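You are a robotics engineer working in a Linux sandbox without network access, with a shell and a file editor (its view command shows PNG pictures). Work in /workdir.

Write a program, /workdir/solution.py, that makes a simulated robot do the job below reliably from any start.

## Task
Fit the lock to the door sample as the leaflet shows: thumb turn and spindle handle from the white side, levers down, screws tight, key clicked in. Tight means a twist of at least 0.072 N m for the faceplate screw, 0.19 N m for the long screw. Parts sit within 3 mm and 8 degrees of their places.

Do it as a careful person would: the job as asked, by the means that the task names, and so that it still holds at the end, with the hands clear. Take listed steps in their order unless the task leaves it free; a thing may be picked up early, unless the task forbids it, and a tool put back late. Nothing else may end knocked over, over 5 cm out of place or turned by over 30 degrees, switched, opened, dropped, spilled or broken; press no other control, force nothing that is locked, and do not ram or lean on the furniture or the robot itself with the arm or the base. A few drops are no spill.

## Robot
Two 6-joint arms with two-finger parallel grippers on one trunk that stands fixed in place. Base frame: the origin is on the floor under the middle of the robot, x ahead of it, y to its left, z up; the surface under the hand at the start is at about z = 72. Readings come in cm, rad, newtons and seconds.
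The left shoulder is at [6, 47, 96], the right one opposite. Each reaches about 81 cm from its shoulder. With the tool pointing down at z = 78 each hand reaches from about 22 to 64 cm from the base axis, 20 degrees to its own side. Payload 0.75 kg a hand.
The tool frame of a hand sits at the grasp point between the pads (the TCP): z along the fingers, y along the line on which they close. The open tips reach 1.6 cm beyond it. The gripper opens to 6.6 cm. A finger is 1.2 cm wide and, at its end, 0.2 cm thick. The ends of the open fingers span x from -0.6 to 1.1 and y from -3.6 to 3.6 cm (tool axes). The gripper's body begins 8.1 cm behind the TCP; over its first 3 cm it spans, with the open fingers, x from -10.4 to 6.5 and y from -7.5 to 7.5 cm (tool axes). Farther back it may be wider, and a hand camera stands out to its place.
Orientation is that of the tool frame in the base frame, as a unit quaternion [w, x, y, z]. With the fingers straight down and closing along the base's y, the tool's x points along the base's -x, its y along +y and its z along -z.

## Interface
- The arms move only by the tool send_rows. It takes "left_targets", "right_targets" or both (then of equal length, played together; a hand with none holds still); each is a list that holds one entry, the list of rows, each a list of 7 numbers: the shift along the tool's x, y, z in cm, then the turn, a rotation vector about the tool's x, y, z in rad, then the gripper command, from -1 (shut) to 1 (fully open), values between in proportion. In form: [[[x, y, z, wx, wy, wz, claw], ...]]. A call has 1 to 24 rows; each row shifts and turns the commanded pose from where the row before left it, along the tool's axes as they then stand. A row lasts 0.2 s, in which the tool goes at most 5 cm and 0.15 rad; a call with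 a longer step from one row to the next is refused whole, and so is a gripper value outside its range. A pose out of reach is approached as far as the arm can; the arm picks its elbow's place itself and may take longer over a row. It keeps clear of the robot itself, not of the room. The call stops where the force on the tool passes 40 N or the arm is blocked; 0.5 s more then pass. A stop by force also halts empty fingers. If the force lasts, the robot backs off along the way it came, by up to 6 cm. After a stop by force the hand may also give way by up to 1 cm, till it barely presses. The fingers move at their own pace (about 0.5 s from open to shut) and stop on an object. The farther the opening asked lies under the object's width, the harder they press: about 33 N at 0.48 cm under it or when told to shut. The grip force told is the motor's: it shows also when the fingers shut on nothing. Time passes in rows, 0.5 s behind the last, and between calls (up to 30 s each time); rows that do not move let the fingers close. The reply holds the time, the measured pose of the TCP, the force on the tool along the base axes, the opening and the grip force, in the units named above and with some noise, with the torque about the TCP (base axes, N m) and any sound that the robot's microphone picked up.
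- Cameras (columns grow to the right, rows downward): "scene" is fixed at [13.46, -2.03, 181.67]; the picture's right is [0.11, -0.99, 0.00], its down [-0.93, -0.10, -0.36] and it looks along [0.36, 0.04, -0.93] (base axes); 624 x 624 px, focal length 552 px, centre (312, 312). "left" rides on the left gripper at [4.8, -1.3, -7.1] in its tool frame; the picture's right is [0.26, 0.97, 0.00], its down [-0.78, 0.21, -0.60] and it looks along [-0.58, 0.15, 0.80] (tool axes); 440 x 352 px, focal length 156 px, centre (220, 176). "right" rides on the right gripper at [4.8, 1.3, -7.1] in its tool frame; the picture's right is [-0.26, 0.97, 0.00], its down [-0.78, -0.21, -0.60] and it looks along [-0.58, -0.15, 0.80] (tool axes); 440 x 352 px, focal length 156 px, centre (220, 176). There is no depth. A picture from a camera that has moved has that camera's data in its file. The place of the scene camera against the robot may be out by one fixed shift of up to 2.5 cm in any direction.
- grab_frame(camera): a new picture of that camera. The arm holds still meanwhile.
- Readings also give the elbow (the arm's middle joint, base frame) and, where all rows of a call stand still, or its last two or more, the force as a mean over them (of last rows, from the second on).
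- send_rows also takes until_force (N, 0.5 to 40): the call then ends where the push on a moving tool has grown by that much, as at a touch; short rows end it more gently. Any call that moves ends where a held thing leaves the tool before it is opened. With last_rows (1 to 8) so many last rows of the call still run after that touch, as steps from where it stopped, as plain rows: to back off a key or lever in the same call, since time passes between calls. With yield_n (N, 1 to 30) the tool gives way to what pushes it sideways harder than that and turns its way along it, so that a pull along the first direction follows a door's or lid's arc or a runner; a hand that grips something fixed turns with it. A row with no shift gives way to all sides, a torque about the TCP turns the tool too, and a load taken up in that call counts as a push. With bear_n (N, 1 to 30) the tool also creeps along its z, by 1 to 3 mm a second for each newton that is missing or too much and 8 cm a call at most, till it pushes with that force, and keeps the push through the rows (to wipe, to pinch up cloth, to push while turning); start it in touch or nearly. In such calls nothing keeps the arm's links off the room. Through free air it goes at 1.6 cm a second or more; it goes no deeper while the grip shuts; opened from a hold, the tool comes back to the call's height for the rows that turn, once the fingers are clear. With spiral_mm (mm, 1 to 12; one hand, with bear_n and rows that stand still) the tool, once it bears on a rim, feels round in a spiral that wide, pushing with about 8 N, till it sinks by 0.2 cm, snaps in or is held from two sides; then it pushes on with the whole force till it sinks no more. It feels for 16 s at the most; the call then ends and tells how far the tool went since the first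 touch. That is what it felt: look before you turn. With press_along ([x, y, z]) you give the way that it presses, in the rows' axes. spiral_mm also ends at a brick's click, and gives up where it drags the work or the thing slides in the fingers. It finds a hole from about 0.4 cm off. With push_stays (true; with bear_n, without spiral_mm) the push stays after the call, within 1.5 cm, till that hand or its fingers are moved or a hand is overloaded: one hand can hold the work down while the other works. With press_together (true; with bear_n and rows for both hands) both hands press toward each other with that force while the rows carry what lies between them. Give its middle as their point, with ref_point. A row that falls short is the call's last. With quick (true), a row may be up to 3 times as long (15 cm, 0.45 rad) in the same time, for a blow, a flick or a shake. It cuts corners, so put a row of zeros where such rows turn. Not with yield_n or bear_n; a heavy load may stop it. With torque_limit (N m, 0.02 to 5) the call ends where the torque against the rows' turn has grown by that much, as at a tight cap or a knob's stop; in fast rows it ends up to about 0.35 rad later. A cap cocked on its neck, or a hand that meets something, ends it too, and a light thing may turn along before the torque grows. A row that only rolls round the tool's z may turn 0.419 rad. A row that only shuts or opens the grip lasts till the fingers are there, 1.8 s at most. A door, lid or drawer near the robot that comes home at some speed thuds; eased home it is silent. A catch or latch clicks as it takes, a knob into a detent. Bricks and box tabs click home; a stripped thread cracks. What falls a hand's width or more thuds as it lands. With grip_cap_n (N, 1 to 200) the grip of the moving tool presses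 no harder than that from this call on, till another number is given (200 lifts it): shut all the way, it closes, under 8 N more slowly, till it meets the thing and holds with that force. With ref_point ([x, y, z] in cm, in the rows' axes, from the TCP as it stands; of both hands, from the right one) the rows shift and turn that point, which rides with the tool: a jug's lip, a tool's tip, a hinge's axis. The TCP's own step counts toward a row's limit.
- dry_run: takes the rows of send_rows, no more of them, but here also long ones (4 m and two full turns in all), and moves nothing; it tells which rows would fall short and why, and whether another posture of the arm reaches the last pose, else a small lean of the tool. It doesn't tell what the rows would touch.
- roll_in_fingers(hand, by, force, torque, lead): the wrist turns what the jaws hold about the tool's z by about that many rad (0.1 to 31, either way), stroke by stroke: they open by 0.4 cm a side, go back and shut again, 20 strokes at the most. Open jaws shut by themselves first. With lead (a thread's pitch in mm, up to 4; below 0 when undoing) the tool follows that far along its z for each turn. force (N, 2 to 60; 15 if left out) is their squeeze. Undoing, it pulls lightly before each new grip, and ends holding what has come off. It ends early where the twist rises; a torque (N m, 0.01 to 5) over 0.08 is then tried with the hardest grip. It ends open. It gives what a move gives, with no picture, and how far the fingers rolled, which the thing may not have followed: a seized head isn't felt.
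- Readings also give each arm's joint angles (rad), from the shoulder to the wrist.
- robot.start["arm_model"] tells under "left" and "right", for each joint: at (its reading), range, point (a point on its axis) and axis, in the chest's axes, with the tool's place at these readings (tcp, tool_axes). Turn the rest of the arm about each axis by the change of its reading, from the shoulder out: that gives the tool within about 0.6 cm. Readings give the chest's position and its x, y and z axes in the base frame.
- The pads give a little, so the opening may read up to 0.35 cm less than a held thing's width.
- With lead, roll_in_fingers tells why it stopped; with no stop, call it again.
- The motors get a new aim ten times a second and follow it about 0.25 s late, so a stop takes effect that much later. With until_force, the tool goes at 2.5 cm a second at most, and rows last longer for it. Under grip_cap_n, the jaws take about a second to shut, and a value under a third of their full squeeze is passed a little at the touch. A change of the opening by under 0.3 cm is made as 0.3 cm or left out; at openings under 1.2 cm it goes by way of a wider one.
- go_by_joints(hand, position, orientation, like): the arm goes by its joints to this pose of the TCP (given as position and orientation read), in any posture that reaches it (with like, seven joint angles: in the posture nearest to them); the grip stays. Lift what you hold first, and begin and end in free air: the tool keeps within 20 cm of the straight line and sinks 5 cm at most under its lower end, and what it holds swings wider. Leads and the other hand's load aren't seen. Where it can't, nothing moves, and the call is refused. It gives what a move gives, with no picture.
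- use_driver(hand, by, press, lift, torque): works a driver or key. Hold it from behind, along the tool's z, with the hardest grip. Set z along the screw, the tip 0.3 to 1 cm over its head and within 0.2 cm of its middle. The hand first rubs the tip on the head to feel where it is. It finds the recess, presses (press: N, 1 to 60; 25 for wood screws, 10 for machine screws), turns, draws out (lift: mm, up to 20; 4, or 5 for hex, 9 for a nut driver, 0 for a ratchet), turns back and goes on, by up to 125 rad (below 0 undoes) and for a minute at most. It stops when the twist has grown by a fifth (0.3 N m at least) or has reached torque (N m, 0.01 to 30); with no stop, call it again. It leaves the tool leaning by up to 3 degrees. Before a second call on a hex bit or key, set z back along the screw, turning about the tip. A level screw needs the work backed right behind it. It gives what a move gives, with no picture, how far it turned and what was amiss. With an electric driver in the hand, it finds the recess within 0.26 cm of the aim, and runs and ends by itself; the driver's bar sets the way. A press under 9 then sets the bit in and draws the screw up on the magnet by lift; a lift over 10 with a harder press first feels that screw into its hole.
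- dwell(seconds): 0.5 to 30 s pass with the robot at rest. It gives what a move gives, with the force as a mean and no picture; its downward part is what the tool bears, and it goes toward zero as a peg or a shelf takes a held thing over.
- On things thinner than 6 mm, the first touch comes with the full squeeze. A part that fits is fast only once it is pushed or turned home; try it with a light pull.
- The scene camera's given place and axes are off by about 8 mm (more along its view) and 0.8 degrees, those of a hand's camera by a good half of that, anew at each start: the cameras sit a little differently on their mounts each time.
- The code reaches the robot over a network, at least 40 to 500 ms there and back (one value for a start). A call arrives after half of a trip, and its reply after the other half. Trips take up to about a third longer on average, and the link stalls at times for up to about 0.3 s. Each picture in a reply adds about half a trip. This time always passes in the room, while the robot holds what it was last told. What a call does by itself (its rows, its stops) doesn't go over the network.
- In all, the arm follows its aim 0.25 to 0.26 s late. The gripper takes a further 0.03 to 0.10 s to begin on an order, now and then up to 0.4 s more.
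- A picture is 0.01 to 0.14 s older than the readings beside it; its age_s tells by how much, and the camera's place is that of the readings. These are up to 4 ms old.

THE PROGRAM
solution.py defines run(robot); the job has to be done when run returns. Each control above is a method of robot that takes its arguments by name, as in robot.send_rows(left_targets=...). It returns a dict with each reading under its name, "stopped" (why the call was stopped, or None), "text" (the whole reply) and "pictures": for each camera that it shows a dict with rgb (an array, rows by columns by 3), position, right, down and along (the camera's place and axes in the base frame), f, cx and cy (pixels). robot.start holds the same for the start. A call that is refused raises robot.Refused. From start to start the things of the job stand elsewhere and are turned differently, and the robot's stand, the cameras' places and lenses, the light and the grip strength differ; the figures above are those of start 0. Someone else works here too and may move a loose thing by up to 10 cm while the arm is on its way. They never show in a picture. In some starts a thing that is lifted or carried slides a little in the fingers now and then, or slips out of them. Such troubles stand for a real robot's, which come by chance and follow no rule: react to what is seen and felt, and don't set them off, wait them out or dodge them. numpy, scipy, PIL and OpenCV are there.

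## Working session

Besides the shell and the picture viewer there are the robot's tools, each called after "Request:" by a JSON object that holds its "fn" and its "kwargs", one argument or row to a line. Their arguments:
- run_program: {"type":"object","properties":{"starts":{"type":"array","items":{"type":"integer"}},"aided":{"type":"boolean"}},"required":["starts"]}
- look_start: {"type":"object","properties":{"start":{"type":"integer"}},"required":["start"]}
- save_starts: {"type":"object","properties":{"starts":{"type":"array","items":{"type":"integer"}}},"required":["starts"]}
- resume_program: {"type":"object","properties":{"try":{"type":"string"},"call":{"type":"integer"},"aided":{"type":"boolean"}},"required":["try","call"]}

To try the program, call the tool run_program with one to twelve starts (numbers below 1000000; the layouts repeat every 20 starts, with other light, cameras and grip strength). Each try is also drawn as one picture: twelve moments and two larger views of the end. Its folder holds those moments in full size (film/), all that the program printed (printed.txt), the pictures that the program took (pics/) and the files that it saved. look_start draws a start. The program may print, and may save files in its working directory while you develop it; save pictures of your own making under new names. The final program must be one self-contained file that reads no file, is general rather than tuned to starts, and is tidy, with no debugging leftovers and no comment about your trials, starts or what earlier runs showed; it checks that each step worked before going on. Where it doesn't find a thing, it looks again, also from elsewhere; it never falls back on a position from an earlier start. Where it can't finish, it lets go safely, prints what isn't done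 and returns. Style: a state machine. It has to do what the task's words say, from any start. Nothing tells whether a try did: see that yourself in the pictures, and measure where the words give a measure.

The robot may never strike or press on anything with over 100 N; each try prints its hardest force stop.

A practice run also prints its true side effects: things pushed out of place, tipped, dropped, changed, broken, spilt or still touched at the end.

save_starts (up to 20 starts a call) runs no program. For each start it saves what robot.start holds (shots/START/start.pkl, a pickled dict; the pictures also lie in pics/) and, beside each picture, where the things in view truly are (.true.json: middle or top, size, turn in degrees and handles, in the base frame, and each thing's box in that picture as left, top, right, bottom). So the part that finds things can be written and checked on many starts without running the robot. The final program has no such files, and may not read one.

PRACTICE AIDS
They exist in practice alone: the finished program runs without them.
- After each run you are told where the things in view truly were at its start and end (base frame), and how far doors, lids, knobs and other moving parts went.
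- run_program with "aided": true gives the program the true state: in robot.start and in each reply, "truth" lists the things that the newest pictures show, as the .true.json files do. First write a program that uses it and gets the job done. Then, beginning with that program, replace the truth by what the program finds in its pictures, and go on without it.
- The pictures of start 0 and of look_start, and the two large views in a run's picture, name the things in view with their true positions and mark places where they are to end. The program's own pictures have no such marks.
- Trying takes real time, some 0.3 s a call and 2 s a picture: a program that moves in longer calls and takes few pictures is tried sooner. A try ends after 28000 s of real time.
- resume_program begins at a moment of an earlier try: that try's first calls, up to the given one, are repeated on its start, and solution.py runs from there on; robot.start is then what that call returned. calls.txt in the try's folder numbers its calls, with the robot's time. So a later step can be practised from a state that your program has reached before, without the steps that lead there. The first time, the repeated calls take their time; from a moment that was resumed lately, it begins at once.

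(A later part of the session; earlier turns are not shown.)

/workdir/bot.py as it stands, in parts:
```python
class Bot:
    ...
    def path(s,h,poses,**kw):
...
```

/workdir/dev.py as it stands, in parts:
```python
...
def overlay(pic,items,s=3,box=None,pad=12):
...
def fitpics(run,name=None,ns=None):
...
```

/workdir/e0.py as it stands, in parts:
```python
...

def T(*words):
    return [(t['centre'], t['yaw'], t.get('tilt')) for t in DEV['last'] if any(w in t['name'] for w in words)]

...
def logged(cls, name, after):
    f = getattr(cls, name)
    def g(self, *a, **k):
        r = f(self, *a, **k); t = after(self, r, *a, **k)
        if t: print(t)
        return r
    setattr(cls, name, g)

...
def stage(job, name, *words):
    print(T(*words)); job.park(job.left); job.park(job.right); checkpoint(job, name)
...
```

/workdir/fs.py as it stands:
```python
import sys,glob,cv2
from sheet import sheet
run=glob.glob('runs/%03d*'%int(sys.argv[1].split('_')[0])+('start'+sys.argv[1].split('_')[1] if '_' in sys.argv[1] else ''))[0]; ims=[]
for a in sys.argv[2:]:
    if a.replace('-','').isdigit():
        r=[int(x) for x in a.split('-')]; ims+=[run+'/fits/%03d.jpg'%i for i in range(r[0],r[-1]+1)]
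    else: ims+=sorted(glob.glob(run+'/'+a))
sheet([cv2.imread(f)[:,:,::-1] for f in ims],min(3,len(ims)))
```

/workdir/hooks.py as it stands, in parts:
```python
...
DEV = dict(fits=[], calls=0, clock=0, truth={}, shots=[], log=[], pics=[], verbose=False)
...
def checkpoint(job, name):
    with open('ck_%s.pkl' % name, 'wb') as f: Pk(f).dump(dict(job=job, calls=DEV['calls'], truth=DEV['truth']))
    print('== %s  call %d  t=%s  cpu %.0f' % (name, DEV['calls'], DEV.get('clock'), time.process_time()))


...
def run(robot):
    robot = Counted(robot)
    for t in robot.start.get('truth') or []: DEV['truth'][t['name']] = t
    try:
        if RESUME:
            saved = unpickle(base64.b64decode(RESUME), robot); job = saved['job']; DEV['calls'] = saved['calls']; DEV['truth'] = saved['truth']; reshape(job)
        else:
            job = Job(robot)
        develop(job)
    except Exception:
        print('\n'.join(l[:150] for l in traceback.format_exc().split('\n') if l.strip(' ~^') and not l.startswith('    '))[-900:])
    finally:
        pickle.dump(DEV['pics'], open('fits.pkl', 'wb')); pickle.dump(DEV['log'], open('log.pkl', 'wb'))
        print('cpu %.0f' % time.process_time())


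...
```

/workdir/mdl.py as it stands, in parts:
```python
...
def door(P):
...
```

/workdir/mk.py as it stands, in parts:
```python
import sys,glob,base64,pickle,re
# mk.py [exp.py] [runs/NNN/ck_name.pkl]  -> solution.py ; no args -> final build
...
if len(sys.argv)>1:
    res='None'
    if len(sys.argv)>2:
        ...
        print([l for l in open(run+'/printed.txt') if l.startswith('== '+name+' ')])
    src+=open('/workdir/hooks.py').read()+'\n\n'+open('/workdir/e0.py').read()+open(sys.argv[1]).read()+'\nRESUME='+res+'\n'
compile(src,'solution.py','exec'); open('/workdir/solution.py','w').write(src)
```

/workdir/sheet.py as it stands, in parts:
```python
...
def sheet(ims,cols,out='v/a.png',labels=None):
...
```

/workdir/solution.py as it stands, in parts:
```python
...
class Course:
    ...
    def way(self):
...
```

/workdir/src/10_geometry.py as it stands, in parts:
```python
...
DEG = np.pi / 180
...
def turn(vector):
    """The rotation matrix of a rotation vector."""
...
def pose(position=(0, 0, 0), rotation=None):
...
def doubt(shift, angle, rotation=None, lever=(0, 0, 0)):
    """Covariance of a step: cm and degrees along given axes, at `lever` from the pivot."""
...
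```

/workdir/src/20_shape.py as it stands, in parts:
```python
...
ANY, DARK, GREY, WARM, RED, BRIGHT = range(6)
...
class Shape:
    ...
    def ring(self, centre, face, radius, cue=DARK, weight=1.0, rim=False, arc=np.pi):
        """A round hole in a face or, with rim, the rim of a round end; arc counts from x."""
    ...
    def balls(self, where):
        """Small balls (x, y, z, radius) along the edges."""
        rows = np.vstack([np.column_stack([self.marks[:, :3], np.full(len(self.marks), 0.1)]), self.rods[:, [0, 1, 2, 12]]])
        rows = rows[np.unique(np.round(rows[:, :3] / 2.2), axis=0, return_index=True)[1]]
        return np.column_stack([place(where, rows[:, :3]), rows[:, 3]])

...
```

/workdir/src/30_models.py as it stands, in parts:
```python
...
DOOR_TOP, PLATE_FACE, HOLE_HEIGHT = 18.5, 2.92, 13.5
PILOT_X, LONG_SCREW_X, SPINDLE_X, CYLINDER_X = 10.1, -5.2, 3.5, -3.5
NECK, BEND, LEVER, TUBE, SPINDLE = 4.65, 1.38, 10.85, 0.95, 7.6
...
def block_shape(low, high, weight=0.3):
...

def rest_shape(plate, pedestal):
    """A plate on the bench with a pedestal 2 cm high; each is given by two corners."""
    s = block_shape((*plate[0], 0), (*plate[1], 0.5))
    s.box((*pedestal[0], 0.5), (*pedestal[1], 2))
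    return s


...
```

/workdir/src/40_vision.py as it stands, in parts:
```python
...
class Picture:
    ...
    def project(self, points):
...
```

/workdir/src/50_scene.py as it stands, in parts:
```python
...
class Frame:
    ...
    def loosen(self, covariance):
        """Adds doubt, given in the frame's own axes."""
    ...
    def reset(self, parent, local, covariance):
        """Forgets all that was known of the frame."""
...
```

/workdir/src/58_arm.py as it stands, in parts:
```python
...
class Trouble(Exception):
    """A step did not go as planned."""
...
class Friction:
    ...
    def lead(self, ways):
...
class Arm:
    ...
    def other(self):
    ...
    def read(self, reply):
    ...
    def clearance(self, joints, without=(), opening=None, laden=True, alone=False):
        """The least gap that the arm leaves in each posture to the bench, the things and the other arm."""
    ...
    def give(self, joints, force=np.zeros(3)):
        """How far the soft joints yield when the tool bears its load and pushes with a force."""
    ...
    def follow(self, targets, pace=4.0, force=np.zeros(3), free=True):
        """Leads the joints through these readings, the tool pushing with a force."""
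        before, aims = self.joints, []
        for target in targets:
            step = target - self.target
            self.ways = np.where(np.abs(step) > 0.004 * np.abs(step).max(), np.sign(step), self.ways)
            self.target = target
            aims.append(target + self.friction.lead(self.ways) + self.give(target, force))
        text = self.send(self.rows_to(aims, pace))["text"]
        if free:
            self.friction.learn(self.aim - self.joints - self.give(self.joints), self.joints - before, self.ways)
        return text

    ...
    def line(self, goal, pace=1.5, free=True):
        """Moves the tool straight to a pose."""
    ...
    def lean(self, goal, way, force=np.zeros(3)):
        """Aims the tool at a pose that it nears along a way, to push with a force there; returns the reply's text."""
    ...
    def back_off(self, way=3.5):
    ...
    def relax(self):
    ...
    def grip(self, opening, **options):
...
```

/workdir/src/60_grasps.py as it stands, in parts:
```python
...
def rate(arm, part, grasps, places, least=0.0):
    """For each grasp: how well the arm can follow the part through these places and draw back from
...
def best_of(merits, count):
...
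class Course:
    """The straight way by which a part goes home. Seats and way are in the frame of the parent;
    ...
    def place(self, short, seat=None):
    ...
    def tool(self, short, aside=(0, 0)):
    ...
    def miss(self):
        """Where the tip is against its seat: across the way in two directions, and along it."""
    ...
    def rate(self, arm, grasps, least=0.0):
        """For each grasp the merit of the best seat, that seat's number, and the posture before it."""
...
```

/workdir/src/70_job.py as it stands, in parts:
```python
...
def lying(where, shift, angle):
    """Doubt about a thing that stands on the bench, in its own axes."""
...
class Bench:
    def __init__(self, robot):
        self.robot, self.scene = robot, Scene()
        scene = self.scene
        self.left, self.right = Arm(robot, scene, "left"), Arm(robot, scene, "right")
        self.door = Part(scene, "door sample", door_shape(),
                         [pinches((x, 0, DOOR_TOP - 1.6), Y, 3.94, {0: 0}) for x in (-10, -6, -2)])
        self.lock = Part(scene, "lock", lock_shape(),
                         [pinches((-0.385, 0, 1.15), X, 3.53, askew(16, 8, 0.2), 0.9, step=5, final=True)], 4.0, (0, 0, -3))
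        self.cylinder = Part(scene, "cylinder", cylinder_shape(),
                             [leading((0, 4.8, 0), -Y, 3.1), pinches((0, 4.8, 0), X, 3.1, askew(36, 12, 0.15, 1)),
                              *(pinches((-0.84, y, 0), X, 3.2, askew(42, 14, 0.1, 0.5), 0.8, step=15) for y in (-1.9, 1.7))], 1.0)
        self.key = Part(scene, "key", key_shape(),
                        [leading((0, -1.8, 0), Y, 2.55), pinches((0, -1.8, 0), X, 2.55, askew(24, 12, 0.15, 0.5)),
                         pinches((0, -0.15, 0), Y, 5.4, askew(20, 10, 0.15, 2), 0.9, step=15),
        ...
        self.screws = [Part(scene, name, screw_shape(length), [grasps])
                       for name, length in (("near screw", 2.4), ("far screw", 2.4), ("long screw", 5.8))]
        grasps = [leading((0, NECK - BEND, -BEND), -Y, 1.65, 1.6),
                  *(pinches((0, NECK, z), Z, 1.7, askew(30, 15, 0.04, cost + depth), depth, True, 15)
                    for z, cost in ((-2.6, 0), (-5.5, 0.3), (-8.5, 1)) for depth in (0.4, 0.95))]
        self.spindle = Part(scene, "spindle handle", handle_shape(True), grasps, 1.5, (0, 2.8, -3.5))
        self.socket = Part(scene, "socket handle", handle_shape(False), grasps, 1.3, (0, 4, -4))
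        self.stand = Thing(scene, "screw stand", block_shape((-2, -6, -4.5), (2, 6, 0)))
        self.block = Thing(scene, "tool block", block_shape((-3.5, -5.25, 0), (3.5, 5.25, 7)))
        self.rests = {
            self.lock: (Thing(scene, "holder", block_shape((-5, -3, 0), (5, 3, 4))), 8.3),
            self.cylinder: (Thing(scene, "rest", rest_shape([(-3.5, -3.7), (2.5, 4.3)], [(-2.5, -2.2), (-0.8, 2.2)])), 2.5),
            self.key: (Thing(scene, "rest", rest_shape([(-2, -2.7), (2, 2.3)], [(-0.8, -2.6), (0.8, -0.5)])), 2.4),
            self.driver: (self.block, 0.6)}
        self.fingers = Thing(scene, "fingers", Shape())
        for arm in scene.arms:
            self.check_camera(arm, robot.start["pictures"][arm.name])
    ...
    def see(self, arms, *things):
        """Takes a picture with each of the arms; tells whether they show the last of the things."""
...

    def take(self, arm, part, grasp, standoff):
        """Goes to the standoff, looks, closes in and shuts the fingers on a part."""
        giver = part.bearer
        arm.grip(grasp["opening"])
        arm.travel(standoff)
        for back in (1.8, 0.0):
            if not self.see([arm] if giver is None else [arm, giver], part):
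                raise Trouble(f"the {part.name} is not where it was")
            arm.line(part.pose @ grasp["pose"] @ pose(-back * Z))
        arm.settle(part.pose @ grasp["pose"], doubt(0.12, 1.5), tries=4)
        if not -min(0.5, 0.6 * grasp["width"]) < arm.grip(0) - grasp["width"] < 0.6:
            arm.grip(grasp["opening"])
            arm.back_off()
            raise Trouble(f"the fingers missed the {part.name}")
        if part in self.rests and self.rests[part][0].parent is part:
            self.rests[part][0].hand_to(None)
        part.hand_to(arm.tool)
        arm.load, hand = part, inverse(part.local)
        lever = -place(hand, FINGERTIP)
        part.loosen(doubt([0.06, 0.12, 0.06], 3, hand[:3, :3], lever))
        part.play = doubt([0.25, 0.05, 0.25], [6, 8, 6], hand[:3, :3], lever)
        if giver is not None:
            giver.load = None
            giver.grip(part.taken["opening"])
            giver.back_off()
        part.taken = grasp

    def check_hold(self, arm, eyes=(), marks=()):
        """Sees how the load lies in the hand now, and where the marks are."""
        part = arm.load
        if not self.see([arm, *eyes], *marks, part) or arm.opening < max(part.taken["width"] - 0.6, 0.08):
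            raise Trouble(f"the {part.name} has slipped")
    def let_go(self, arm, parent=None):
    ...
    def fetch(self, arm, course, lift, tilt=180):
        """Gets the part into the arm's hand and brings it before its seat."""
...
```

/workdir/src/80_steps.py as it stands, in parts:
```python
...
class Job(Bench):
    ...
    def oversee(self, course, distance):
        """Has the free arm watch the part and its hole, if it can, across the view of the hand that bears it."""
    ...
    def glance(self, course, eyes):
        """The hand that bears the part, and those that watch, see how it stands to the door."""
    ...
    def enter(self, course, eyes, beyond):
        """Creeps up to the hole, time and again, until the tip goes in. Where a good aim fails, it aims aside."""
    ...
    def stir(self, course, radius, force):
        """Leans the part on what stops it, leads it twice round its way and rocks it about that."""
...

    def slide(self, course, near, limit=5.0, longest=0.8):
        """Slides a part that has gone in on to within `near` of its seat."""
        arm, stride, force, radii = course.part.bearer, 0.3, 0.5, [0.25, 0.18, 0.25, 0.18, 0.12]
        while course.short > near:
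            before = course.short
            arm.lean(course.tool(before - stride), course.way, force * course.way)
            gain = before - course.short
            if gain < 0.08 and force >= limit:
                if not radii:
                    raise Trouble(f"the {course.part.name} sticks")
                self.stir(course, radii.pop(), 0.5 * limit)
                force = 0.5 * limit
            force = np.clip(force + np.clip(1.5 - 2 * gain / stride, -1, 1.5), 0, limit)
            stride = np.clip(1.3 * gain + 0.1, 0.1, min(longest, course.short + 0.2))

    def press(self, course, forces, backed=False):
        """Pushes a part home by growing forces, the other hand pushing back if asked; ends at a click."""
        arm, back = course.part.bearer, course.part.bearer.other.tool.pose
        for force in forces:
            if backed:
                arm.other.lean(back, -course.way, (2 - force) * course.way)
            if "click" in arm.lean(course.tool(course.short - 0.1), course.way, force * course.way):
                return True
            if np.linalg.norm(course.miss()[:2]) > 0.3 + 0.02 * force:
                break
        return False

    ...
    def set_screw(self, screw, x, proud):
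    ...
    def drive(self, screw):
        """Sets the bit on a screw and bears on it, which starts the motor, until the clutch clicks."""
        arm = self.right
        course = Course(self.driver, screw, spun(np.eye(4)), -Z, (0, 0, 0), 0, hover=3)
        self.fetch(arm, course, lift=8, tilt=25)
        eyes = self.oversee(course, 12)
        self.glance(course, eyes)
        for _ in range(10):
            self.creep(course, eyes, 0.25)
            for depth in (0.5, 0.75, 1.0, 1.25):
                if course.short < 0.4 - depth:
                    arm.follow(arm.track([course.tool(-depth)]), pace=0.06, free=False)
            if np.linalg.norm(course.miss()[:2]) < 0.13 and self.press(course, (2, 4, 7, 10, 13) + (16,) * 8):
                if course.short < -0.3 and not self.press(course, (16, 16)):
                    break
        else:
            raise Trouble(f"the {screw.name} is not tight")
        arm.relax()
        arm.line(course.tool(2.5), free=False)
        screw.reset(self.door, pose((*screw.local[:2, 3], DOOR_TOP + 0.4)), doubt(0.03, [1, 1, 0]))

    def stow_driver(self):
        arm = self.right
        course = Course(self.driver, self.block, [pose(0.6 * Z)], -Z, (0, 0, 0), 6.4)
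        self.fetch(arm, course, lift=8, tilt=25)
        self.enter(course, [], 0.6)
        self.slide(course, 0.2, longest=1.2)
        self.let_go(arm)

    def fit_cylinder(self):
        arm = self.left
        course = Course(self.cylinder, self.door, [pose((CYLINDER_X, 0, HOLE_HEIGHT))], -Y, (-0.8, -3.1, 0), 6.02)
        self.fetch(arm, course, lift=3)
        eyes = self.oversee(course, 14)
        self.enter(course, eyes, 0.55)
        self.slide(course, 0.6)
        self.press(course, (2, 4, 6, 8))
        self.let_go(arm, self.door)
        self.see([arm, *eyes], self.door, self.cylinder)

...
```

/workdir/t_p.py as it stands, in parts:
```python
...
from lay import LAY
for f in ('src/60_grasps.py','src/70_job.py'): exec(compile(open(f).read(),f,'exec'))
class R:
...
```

View /workdir/runs/058_start13/film.png

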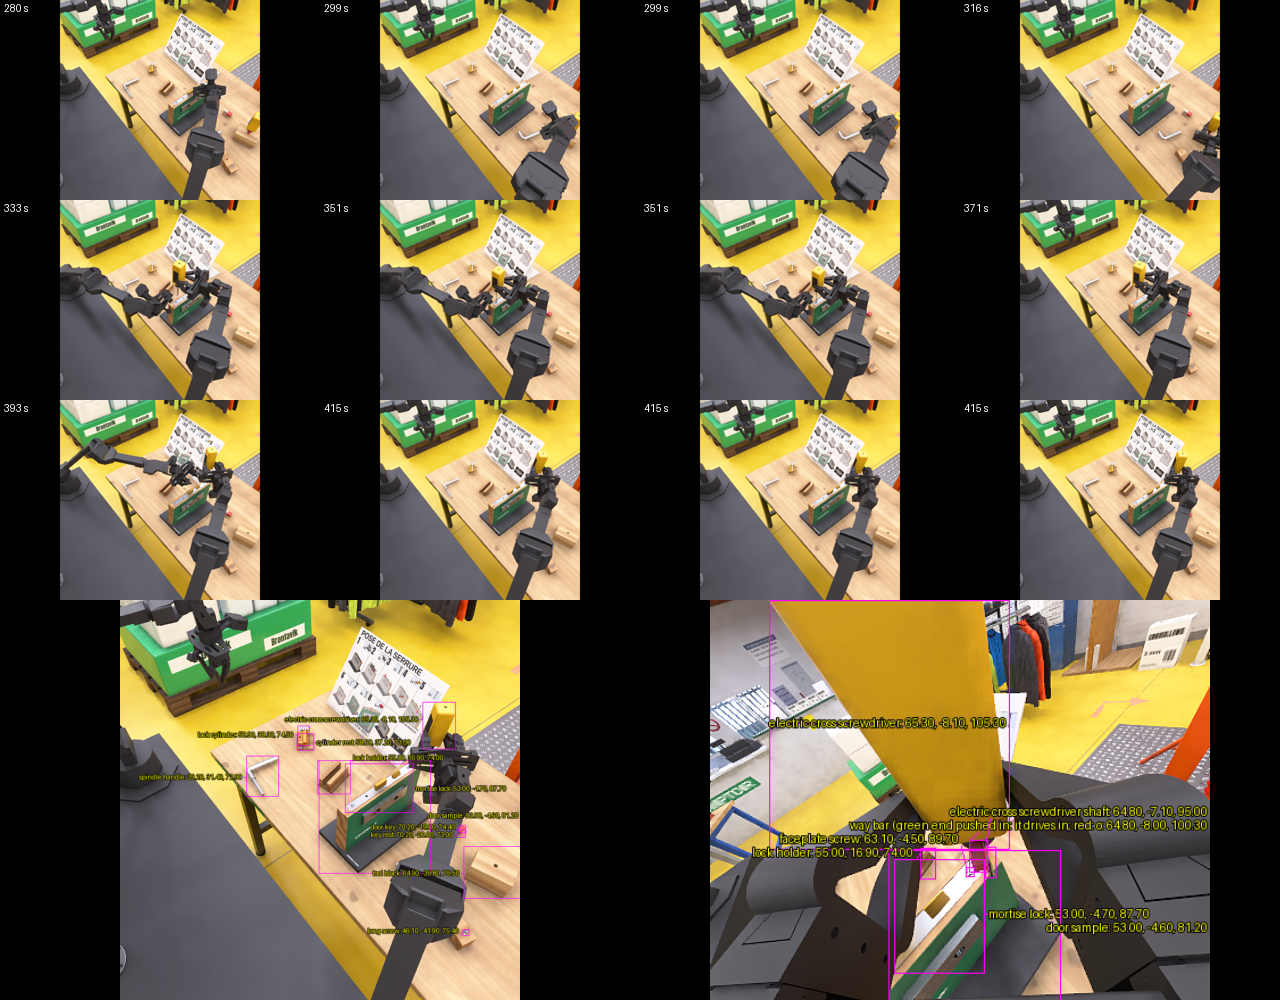

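```bash
cd /workdir
python3 - <<'EOF'
def sub(f,a,b,n=1):
    s=open(f).read(); assert s.count(a)>=1,(f,a); open(f,'w').write(s.replace(a,b) if n==0 else s.replace(a,b,n))
sub('src/20_shape.py',"""        rows = rows[np.unique(""","""        rows = rows[np.argsort(-np.linalg.norm(rows[:, :3] - rows[:, :3].mean(0), axis=1))]
        rows = rows[np.unique(""")
f='src/58_arm.py'
sub(f,'''            self.target = target
            aims.append(target + self.friction.lead(self.ways) + self.give(target, force))
''','''            is_long = np.abs(step * self.LEVERS).sum() > 5
            for self.target in [target - 0.98 * step] * is_long + [target]:
                aims.append(self.target + self.friction.lead(self.ways) + self.give(self.target, force))
'''.replace("[target - 0.98 * step] * is_long + [target]","([target - 0.98 * step, target] if is_long else [target])").replace("for self.target in","for stop in").replace("aims.append(self.target + self.friction.lead(self.ways) + self.give(self.target, force))","aims.append(stop + self.friction.lead(self.ways) + self.give(stop, force))\n            self.target = target"))
f='src/70_job.py'
sub(f,'''    def take(self, arm, part, grasp, standoff):
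        """Goes to the standoff, looks, closes in and shuts the fingers on a part."""
''','''    def clasp(self, arm, part, grasp, standoff):
        """Goes to the standoff, looks, closes in and shuts the fingers on a part."""
''')
sub(f,'''            raise Trouble(f"the fingers missed the {part.name}")
''','''            raise Trouble(f"the fingers missed the {part.name}")

    def brace(self, arm, part, point):
        """Grips a part where it stands, near to a point, to hold it against the other hand; returns the grasp."""
        merits, joints = rate(arm, part, part.grasps, [part.pose])
        merits -= 0.4 * np.linalg.norm(np.cross(place(part.pose, part.grasps["pose"][:, :3, 3]) - point, Y), axis=1)
        for choice in best_of(merits, 60):
            grasp = part.grasps[choice]
            if arm.clearance(joints[choice], [part], grasp["opening"]).min() > 0.5:
                self.clasp(arm, part, grasp, joints[choice, -1])
                return grasp
        raise Trouble(f"the {arm.name} hand finds no hold on the {part.name}")

    def take(self, arm, part, grasp, standoff):
        """Takes a part from where it is, be it in the other hand."""
        giver = part.bearer
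        self.clasp(arm, part, grasp, standoff)
''')
sub(f,"for x in (-10, -6, -2)])","for x in (-10, -6, -2, 3)])")
f='src/80_steps.py'
sub(f,"arm.line(course.tool(2.5), free=False)","arm.line(course.tool(4), free=False)")
s=open(f).read(); i=s.index("    def fit_cylinder(self):")
s=s[:i]+'''    def fit_level(self, arm, course, lift, distance, back):
        """Puts a part in along a level way and presses it home, if need be against the other hand."""
        self.fetch(arm, course, lift)
        eyes = self.oversee(course, distance)
        self.enter(course, eyes, 0.55)
        self.slide(course, 0.6)
        for forces in ((2, 4, 6, 8, 10), (4, 8, 11, 13)):
            backed = forces[-1] > 10
            if backed:
                grasp = self.brace(arm.other, back, course.part.pose[:3, 3])
            self.press(course, forces, backed)
            arm.relax()
            if backed:
                arm.other.relax()
                arm.other.grip(grasp["opening"])
                arm.other.back_off()
                eyes = self.oversee(course, distance)
            self.door.loosen(lying(self.door.pose, 0.2, 0.7))
            self.glance(course, eyes)
            if course.short < 0.12:
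                break
        self.let_go(arm, self.door)
        self.see([arm, *eyes], self.door, course.part)

    def fit_cylinder(self):
        course = Course(self.cylinder, self.door, [pose((CYLINDER_X, 0, HOLE_HEIGHT))], -Y, (-0.8, -3.1, 0), 6.02)
        self.fit_level(self.left, course, 3, 14, self.door)

    def fit_spindle(self):
        course = Course(self.spindle, self.door, [pose((SPINDLE_X, PLATE_FACE, HOLE_HEIGHT))], -Y, -SPINDLE * Y, SPINDLE)
        self.fit_level(self.left, course, 6, 14, self.door)

    def fit_socket(self):
        course = Course(self.socket, self.spindle, [pose(-2 * PLATE_FACE * Y, turn(np.pi * Z))], Y, (0, 0, 0), 1.76)
        self.fit_level(self.right, course, 6, 12, self.spindle)

    def fit_key(self):
        course = Course(self.key, self.cylinder, [pose(-3.1 * Y)], Y, 2.6 * Y, 2.6)
        self.fit_level(self.right, course, 3, 10, self.door)
'''
open(f,'w').write(s)
EOF
sed -n '/def follow/,/return text/p' src/58_arm.py
cat >> e0.py <<'EOF'
logged(Job, 'glance', lambda s, r, c, eyes: ' seat %s %s' % (c.miss(), T(c.part.name.split()[0], 'door s')) if c.short < 1 and c.way[2] > -.5 else None)
EOF
cat > e1.py <<'EOF'
def develop(job):
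    DEV["fitlog"] = False
    for s,x in zip(job.screws,(-PILOT_X,PILOT_X)): s.reset(job.door, pose((x,0,DOOR_TOP+.9)), doubt(.03,[1,1,0]))
    for s in job.screws[:2]: job.drive(s); print(T('faceplate'))
    job.stow_driver(); stage(job, 'driven', 'electric')
    job.fit_cylinder(); stage(job, 'cylinder', 'cylinder', 'door s')
    job.set_screw(job.screws[2], LONG_SCREW_X, 1.3); stage(job, 'long', 'long')
    job.drive(job.screws[2]); print(T('long')); job.stow_driver(); stage(job, 'driven2', 'electric')
EOF
python3 mk.py e1.py runs/054_start13/ck_screws.pkl
```

```text
    def follow(self, targets, pace=4.0, force=np.zeros(3), free=True):
        """Leads the joints through these readings, the tool pushing with a force."""
        before, aims = self.joints, []
        for target in targets:
            step = target - self.target
            self.ways = np.where(np.abs(step) > 0.004 * np.abs(step).max(), np.sign(step), self.ways)
            is_long = np.abs(step * self.LEVERS).sum() > 5
            for stop in ([target - 0.98 * step, target] if is_long else [target]):
                aims.append(stop + self.friction.lead(self.ways) + self.give(stop, force))
            self.target = target
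        text = self.send(self.rows_to(aims, pace))["text"]
        if free:
            self.friction.learn(self.aim - self.joints - self.give(self.joints), self.joints - before, self.ways)
        return text
['== screws  call 145  t=285.2  cpu 18\n']
```

Request:
{"fn": "resume_program", "kwargs": {
  "try": "054_start13",
  "call": 145,
  "aided": true
}}

```text
start 13: the program ran to its end; ended at 400 s after 57 calls; force stops 0; side effects: wj lock tools power is still touched; picture: runs/059_start13/film.png
truly, at the start (base frame, cm): mortise lock middle [55.0, 16.9, 77.5], turned -77.0 degrees; lock cylinder middle [58.9, 38.3, 74.5], turned 167.0 degrees; spindle handle middle [39.2, 31.4, 72.9], turned -8.0 degrees; socket handle middle [52.8, -22.2, 72.9], turned -16.0 degrees; door key middle [70.2, -19.8, 74.4], turned -86.0 degrees; faceplate screw middle [48.0, -34.1, 76.8], turned -104.0 degrees; faceplate screw middle [47.0, -38.0, 76.8], turned -104.0 degrees; long screw middle [46.1, -41.9, 75.4], turned -104.0 degrees; door sample middle [57.0, -5.0, 81.2], turned -90.0 degrees; screw stand middle [47.0, -38.0, 74.2], turned -104.0 degrees; electric cross screwdriver middle [64.8, -35.8, 87.9], turned -71.0 degrees; lock holder middle [55.0, 16.9, 74.0], turned -77.0 degrees
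truly, at the end (base frame, cm): mortise lock middle [53.0, -4.7, 87.7], turned -89.0 degrees; spindle handle middle [39.2, 31.4, 72.9], turned -8.0 degrees; door key middle [70.2, -19.8, 74.4], turned -86.0 degrees; faceplate screw middle [63.1, -4.5, 89.7], turned 84.0 degrees; long screw middle [46.1, -41.9, 75.4], turned -104.0 degrees; electric cross screwdriver middle [62.8, -4.7, 110.7], turned -30.0 degrees; way bar (green end pushed in: it drives in; red: o middle [62.7, -5.0, 105.6], slid to 0.5 (shut -0.5, open 0.5); electric cross screwdriver shaft middle [63.1, -4.5, 100.3], turned to -4662.5 degrees (shut 0.0, open 360.0); door sample middle [53.0, -4.6, 81.2], turned -89.0 degrees; lock holder middle [55.0, 16.9, 74.0], turned -76.0 degrees; key rest middle [70.2, -20.0, 73.0], turned -86.0 degrees; leaflet middle [85.8, 27.4, 85.3], turned -95.0 degrees; tool block middle [64.8, -35.8, 75.5], turned -71.0 degrees; cylinder rest middle [58.6, 37.2, 73.0], turned -126.0 degrees; screw stand middle [47.0, -38.0, 74.2], turned -104.0 degrees
truly, parts that move: way bar (green end pushed in: it drives in; red: o slides from -5 (shut) to 5 (open) mm: 5 at the start, 5 to 5 on the way, 5 at the end; electric cross screwdriver shaft turns from 0 (shut) to 360 (open) degrees: -0 at the start, -4662.5 to -0 on the way, -4662.5 at the end
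 took r driver w4.28 26/10u q[0.1 0.7 1.8 2.6 0.9 0.3]
 enter [ 0.06  0.11 -0.21] [-0.06 -0.02 -0.04] 106/9u
  [175] heard: click
 press 0.03@2(-1,-0) 0.02@4(-1,-0) -0.07@7(-0,-0) -0.22@10(-1,-0) -0.40@13(-1,-0) -0.67@16(0,-0)
 press -0.67@16(0,0) -0.67@16(0,0)
[([42.9, -4.8, 89.7], 125.0, 0), ([63.1, -4.4, 90.2], -129.0, 0)]
  fit26 c185 rl driver 0.71/166 [-0.10 0.00 0.01 | 0.3 0.5 6.6] chi 1.6 SHIFT(0.61)
 enter [-0.01  0.09  0.06] [ 0.08 -0.03 -0.11] 59/9u
  [198] heard: click
 press -0.15@2(-1,1) -0.20@4(-0,1) -0.26@7(-0,1) -0.32@10(-0,1) -0.54@13(-0,1) -0.78@16(-1,2) -0.87@16(-0,1)
 press -0.86@16(-0,1) -0.86@16(-0,1)
[([42.9, -4.8, 89.7], 126.0, 0), ([63.1, -4.5, 89.7], 84.0, 0)]
 TROUBLE c202 the hands find no way to turn the driver round
Traceback (most recent call last):
  File "solution.py", line 1954, in run
  File "solution.py", line 2056, in develop
  File "solution.py", line 1810, in stow_driver
  File "solution.py", line 1636, in fetch
  File "solution.py", line 1615, in hand_over
<run_path>.Trouble: the hands find no way to turn the driver round
cpu 32
```

```bash
cd /workdir && python3 - <<'EOF'
def sub(f,a,b,n=1):
    s=open(f).read(); assert s.count(a)>=1,(f,a); open(f,'w').write(s.replace(a,b) if n==0 else s.replace(a,b,n))
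sub('src/80_steps.py',"course = Course(self.driver, self.block, [pose(0.6 * Z)], -Z, (0, 0, 0), 6.4)",
"seats = [pose(0.6 * Z, turn(Z * angle * DEG)) for angle in (0, -9, 9, -18, 18)]\n        course = Course(self.driver, self.block, seats, -Z, (0, 0, 0), 6.4)")
sub('hooks.py',"    except Exception:\n","    except Exception:\n        if 'job' in locals(): checkpoint(job, 'fail')\n")
EOF
python3 mk.py e1.py runs/054_start13/ck_screws.pkl
```

```text
['== screws  call 145  t=285.2  cpu 18\n']
```

Request:
{"fn": "resume_program", "kwargs": {
  "try": "054_start13",
  "call": 145,
  "aided": true
}}

```text
start 13: the program ran to its end; ended at 430 s after 75 calls; force stops 0; side effects: none; picture: runs/060_start13/film.png
truly, at the start (base frame, cm): mortise lock middle [55.0, 16.9, 77.5], turned -77.0 degrees; lock cylinder middle [58.9, 38.3, 74.5], turned 167.0 degrees; spindle handle middle [39.2, 31.4, 72.9], turned -8.0 degrees; socket handle middle [52.8, -22.2, 72.9], turned -16.0 degrees; door key middle [70.2, -19.8, 74.4], turned -86.0 degrees; faceplate screw middle [48.0, -34.1, 76.8], turned -104.0 degrees; faceplate screw middle [47.0, -38.0, 76.8], turned -104.0 degrees; long screw middle [46.1, -41.9, 75.4], turned -104.0 degrees; door sample middle [57.0, -5.0, 81.2], turned -90.0 degrees; screw stand middle [47.0, -38.0, 74.2], turned -104.0 degrees; electric cross screwdriver middle [64.8, -35.8, 87.9], turned -71.0 degrees; lock holder middle [55.0, 16.9, 74.0], turned -77.0 degrees
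truly, at the end (base frame, cm): mortise lock middle [53.0, -4.7, 87.7], turned -89.0 degrees; lock cylinder middle [58.9, 38.3, 74.5], turned 167.0 degrees; spindle handle middle [39.2, 31.4, 72.9], turned -8.0 degrees; socket handle middle [52.8, -22.2, 72.9], turned -16.0 degrees; door key middle [70.2, -19.8, 74.4], turned -86.0 degrees; faceplate screw middle [63.1, -4.5, 89.7], turned 87.0 degrees; electric cross screwdriver middle [65.1, -35.8, 87.9], turned -56.0 degrees; way bar (green end pushed in: it drives in; red: o middle [64.7, -36.0, 82.9], slid to 0.5 (shut -0.5, open 0.5); electric cross screwdriver shaft middle [65.0, -35.7, 77.5], turned to -4680.4 degrees (shut 0.0, open 360.0); tool block middle [65.0, -35.7, 75.5], turned -71.0 degrees; screw stand middle [47.0, -38.0, 74.2], turned -104.0 degrees; key rest middle [70.2, -20.0, 73.0], turned -86.0 degrees; tape measure middle [92.0, -32.0, 75.3], turned -70.0 degrees; pencil middle [90.0, -51.0, 72.4], turned -80.0 degrees; door sample middle [53.0, -4.6, 81.2], turned -89.0 degrees; cylinder rest middle [58.6, 37.2, 73.0], turned -126.0 degrees
truly, parts that move: way bar (green end pushed in: it drives in; red: o slides from -5 (shut) to 5 (open) mm: 5 at the start, 5 to 5 on the way, 5 at the end; electric cross screwdriver shaft turns from 0 (shut) to 360 (open) degrees: -0 at the start, -4680.4 to -0 on the way, -4680.4 at the end
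 took r driver w4.30 26/10u q[0.  0.7 1.8 2.6 0.9 0.3]
 enter [ 0.   -0.01 -0.05] [ 0.   -0.08 -0.02] 106/9u
  [175] heard: click
 press -0.03@2(-0,-0) -0.08@4(-0,-0) -0.16@7(-0,0) -0.32@10(-0,0) -0.47@13(-0,0) -0.74@16(1,0)
 press -0.74@16(1,0) -0.74@16(1,0)
[([42.9, -4.8, 89.7], 133.0, 0), ([63.1, -4.4, 90.2], -129.0, 0)]
  fit26 c185 rl driver 0.71/162 [-0.03 0.01 0.08 | 0.3 0.2 7.4] chi 1.7 SHIFT(0.61)
 enter [-0.    0.01  0.08] [ 0.07 -0.05  0.09] 59/10u
  [197] heard: click
 press -0.13@2(1,-1) -0.18@4(0,-0) -0.24@7(1,-0) -0.39@10(0,0) -0.67@13(-0,1) -0.69@16(-0,1)
 press -0.69@16(-0,1) -0.69@16(-0,1)
[([42.9, -4.8, 89.7], 134.0, 0), ([63.1, -4.5, 89.7], 87.0, 0)]
  fit36 c204 r tool block 0.50/17 [-0.17 -0.04 -0.02 | -0.0 0.1 0.2] chi 1.2 UNSEEN
  fit37 c204 r driver 0.76/55 [0.39 0.18 0.08 | 0.8 -1.5 -0.5] chi 0.7 SHIFT(0.43)
  fit38 c206 r tool block 0.43/17 [-0.15 -0.01 -0.01 | -0.0 0.1 0.0] chi 1.0 UNSEEN
 enter [-0.11 -0.08 -0.15] [-0.12 -0.06  0.7 ] 34/12u
 slide 5.51@0(-1,-1) 5.50@1(-0,-1) 5.51@2(0,-1) 4.91@4(-1,-1) 3.62@3(-2,-1) 2.22@2(-1,-1) 0.96@1(-1,-2) 0.08@0(1,-2)
== fail  call 220  t=430.4  cpu 33
Traceback (most recent call last):
  File "solution.py", line 1955, in run
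  File "solution.py", line 2058, in develop
  File "solution.py", line 2043, in stage
  File "solution.py", line 1986, in T
KeyError: 'yaw'
cpu 33
```

```bash
cd /workdir && sed -i "s/t\['yaw'\], t.get('tilt')) for t in DEV\['last'\]/t.get('yaw'), t.get('tilt')) for t in DEV['last']/" e0.py && cat > e1.py <<'EOF'
def develop(job):
    DEV["fitlog"] = False
    stage(job, 'driven', 'electric')
    job.fit_cylinder(); stage(job, 'cylinder', 'cylinder', 'door s')
    job.set_screw(job.screws[2], LONG_SCREW_X, 1.3); stage(job, 'long', 'long')
    job.drive(job.screws[2]); print(T('long')); job.stow_driver(); stage(job, 'driven2', 'electric')
EOF
sed -i "s/^def T(\*words):/DEV['last'] = []\ndef T(*words):/" e0.py
python3 mk.py e1.py runs/060_start13/ck_fail.pkl; python3 - <<'EOF'
import sys; sys.path.insert(0,'/workdir')
from dev import *
P=fitpics(60,ns=[36,37,38,39]); ims=[]
for d in P[::2]:
    c=d['pic'].project(place(d['pose'],[0,0,7]))[0].astype(int)
    s=block_shape((-3.5, -5.25, 0), (3.5, 5.25, 7)); s.ring((0,0,7),Z,.45)
    ims+=[overlay(d['pic'],[(s,d['pose'])],4,(c[0]-60,c[1]-60,c[0]+60,c[1]+60))]
sheet(ims,2)
EOF
```

```text
['== fail  call 220  t=430.4  cpu 33\n']
```

View /workdir/v/a.png

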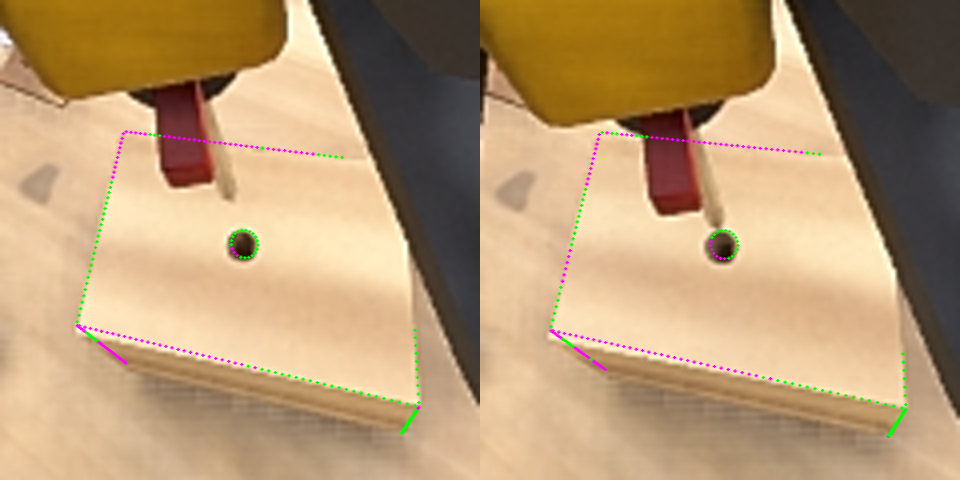

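Request:
{"fn": "resume_program", "kwargs": {
  "try": "060_start13",
  "call": 220,
  "aided": true
}}

```text
start 13: the program ran to its end; ended at 635 s after 96 calls; force stops 0; side effects: wj cylinder is still touched; picture: runs/061_start13/film.png
truly, at the start (base frame, cm): mortise lock middle [55.0, 16.9, 77.5], turned -77.0 degrees; lock cylinder middle [58.9, 38.3, 74.5], turned 167.0 degrees; spindle handle middle [39.2, 31.4, 72.9], turned -8.0 degrees; socket handle middle [52.8, -22.2, 72.9], turned -16.0 degrees; door key middle [70.2, -19.8, 74.4], turned -86.0 degrees; faceplate screw middle [48.0, -34.1, 76.8], turned -104.0 degrees; faceplate screw middle [47.0, -38.0, 76.8], turned -104.0 degrees; long screw middle [46.1, -41.9, 75.4], turned -104.0 degrees; door sample middle [57.0, -5.0, 81.2], turned -90.0 degrees; screw stand middle [47.0, -38.0, 74.2], turned -104.0 degrees; electric cross screwdriver middle [64.8, -35.8, 87.9], turned -71.0 degrees; lock holder middle [55.0, 16.9, 74.0], turned -77.0 degrees
truly, at the end (base frame, cm): mortise lock middle [53.0, -4.7, 87.7], turned -89.0 degrees; lock cylinder middle [49.2, -1.9, 85.4], turned -75.0 degrees; spindle handle middle [39.2, 31.4, 72.9], turned -8.0 degrees; socket handle middle [52.8, -22.2, 72.9], turned -16.0 degrees; door key middle [70.2, -19.8, 74.4], turned -86.0 degrees; faceplate screw middle [42.9, -4.8, 89.7], turned 134.0 degrees; long screw middle [46.1, -41.9, 75.4], turned -104.0 degrees; door sample middle [53.0, -4.6, 81.2], turned -89.0 degrees; lock holder middle [55.0, 16.9, 74.0], turned -76.0 degrees; key rest middle [70.2, -20.0, 73.0], turned -86.0 degrees; cylinder rest middle [58.6, 37.2, 73.0], turned -126.0 degrees;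 electric cross screwdriver middle [65.1, -35.8, 87.9], turned -56.0 degrees; way bar (green end pushed in: it drives in; red: o middle [64.7, -36.0, 82.9], slid to 0.5 (shut -0.5, open 0.5); electric cross screwdriver shaft middle [65.0, -35.7, 77.5], turned to -4680.4 degrees (shut 0.0, open 360.0); screw stand middle [47.0, -38.0, 74.2], turned -104.0 degrees; tool block middle [65.0, -35.7, 75.5], turned -71.0 degrees
truly, parts that move: way bar (green end pushed in: it drives in; red: o slides from -5 (shut) to 5 (open) mm: 5 at the start, 5 to 5 on the way, 5 at the end; electric cross screwdriver shaft turns from 0 (shut) to 360 (open) degrees: -4680.4 at the start, -4680.4 to -4680.4 on the way, -4680.4 at the end
[]
== driven  call 223  t=440.9  cpu 2
 took l cylinder w3.22 154/90u q[ 0.2  0.9  1.2 -0.1  1.1  1.1]
 took r cylinder w3.24 40/13u q[ 1.2  0.6  1.6  0.9 -0.6  1.9]
 took l cylinder w3.16 -60/15u q[ 0.8  0.4  1.9  2.6  0.5 -0.2]
 enter [-0.07 -0.06 -0.22] [-0.02 -0.03  0.51] -89/35u
 stirred 0.12 -> [ 0.03 -0.13 -1.66]
 stirred 0.18 -> [-0.01 -0.1  -1.54]
 stirred 0.25 -> [-0.02 -0.12 -1.42]
 stirred 0.18 -> [-0.02 -0.1  -1.33]
 stirred 0.25 -> [-0.05 -0.14 -1.27]
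 TROUBLE c316 the cylinder sticks
 slide 5.11@0(-0,-0) 4.54@0(-0,1) 3.72@0(-0,0) 3.28@0(1,-2) 2.63@0(0,-1) 2.04@0(1,-1) 1.87@0(1,-2) 1.83@1(1,-2) 1.82@2(1,-2) 1.79@4(1,-2) 1.78@5(1,-2) 1.78@5(1,-2) 1.64@4(1,-1) 1.64@5(1,-1) 1.53@4(0,-1) 1.53@5(1,-2) 1.44@4(0,-2) 1.44@5(0,-2) 1.33@4(1,-2) 1.34@5(1,-2) 1.27@4(0,-3) 1.27@5(1,-3)
== fail  call 316  t=634.9  cpu 32
Traceback (most recent call last):
  File "solution.py", line 1955, in run
  File "solution.py", line 2058, in develop
  File "solution.py", line 1842, in fit_cylinder
  File "solution.py", line 1821, in fit_level
  File "solution.py", line 2039, in g
  File "solution.py", line 1745, in slide
<run_path>.Trouble: the cylinder sticks
cpu 32
```

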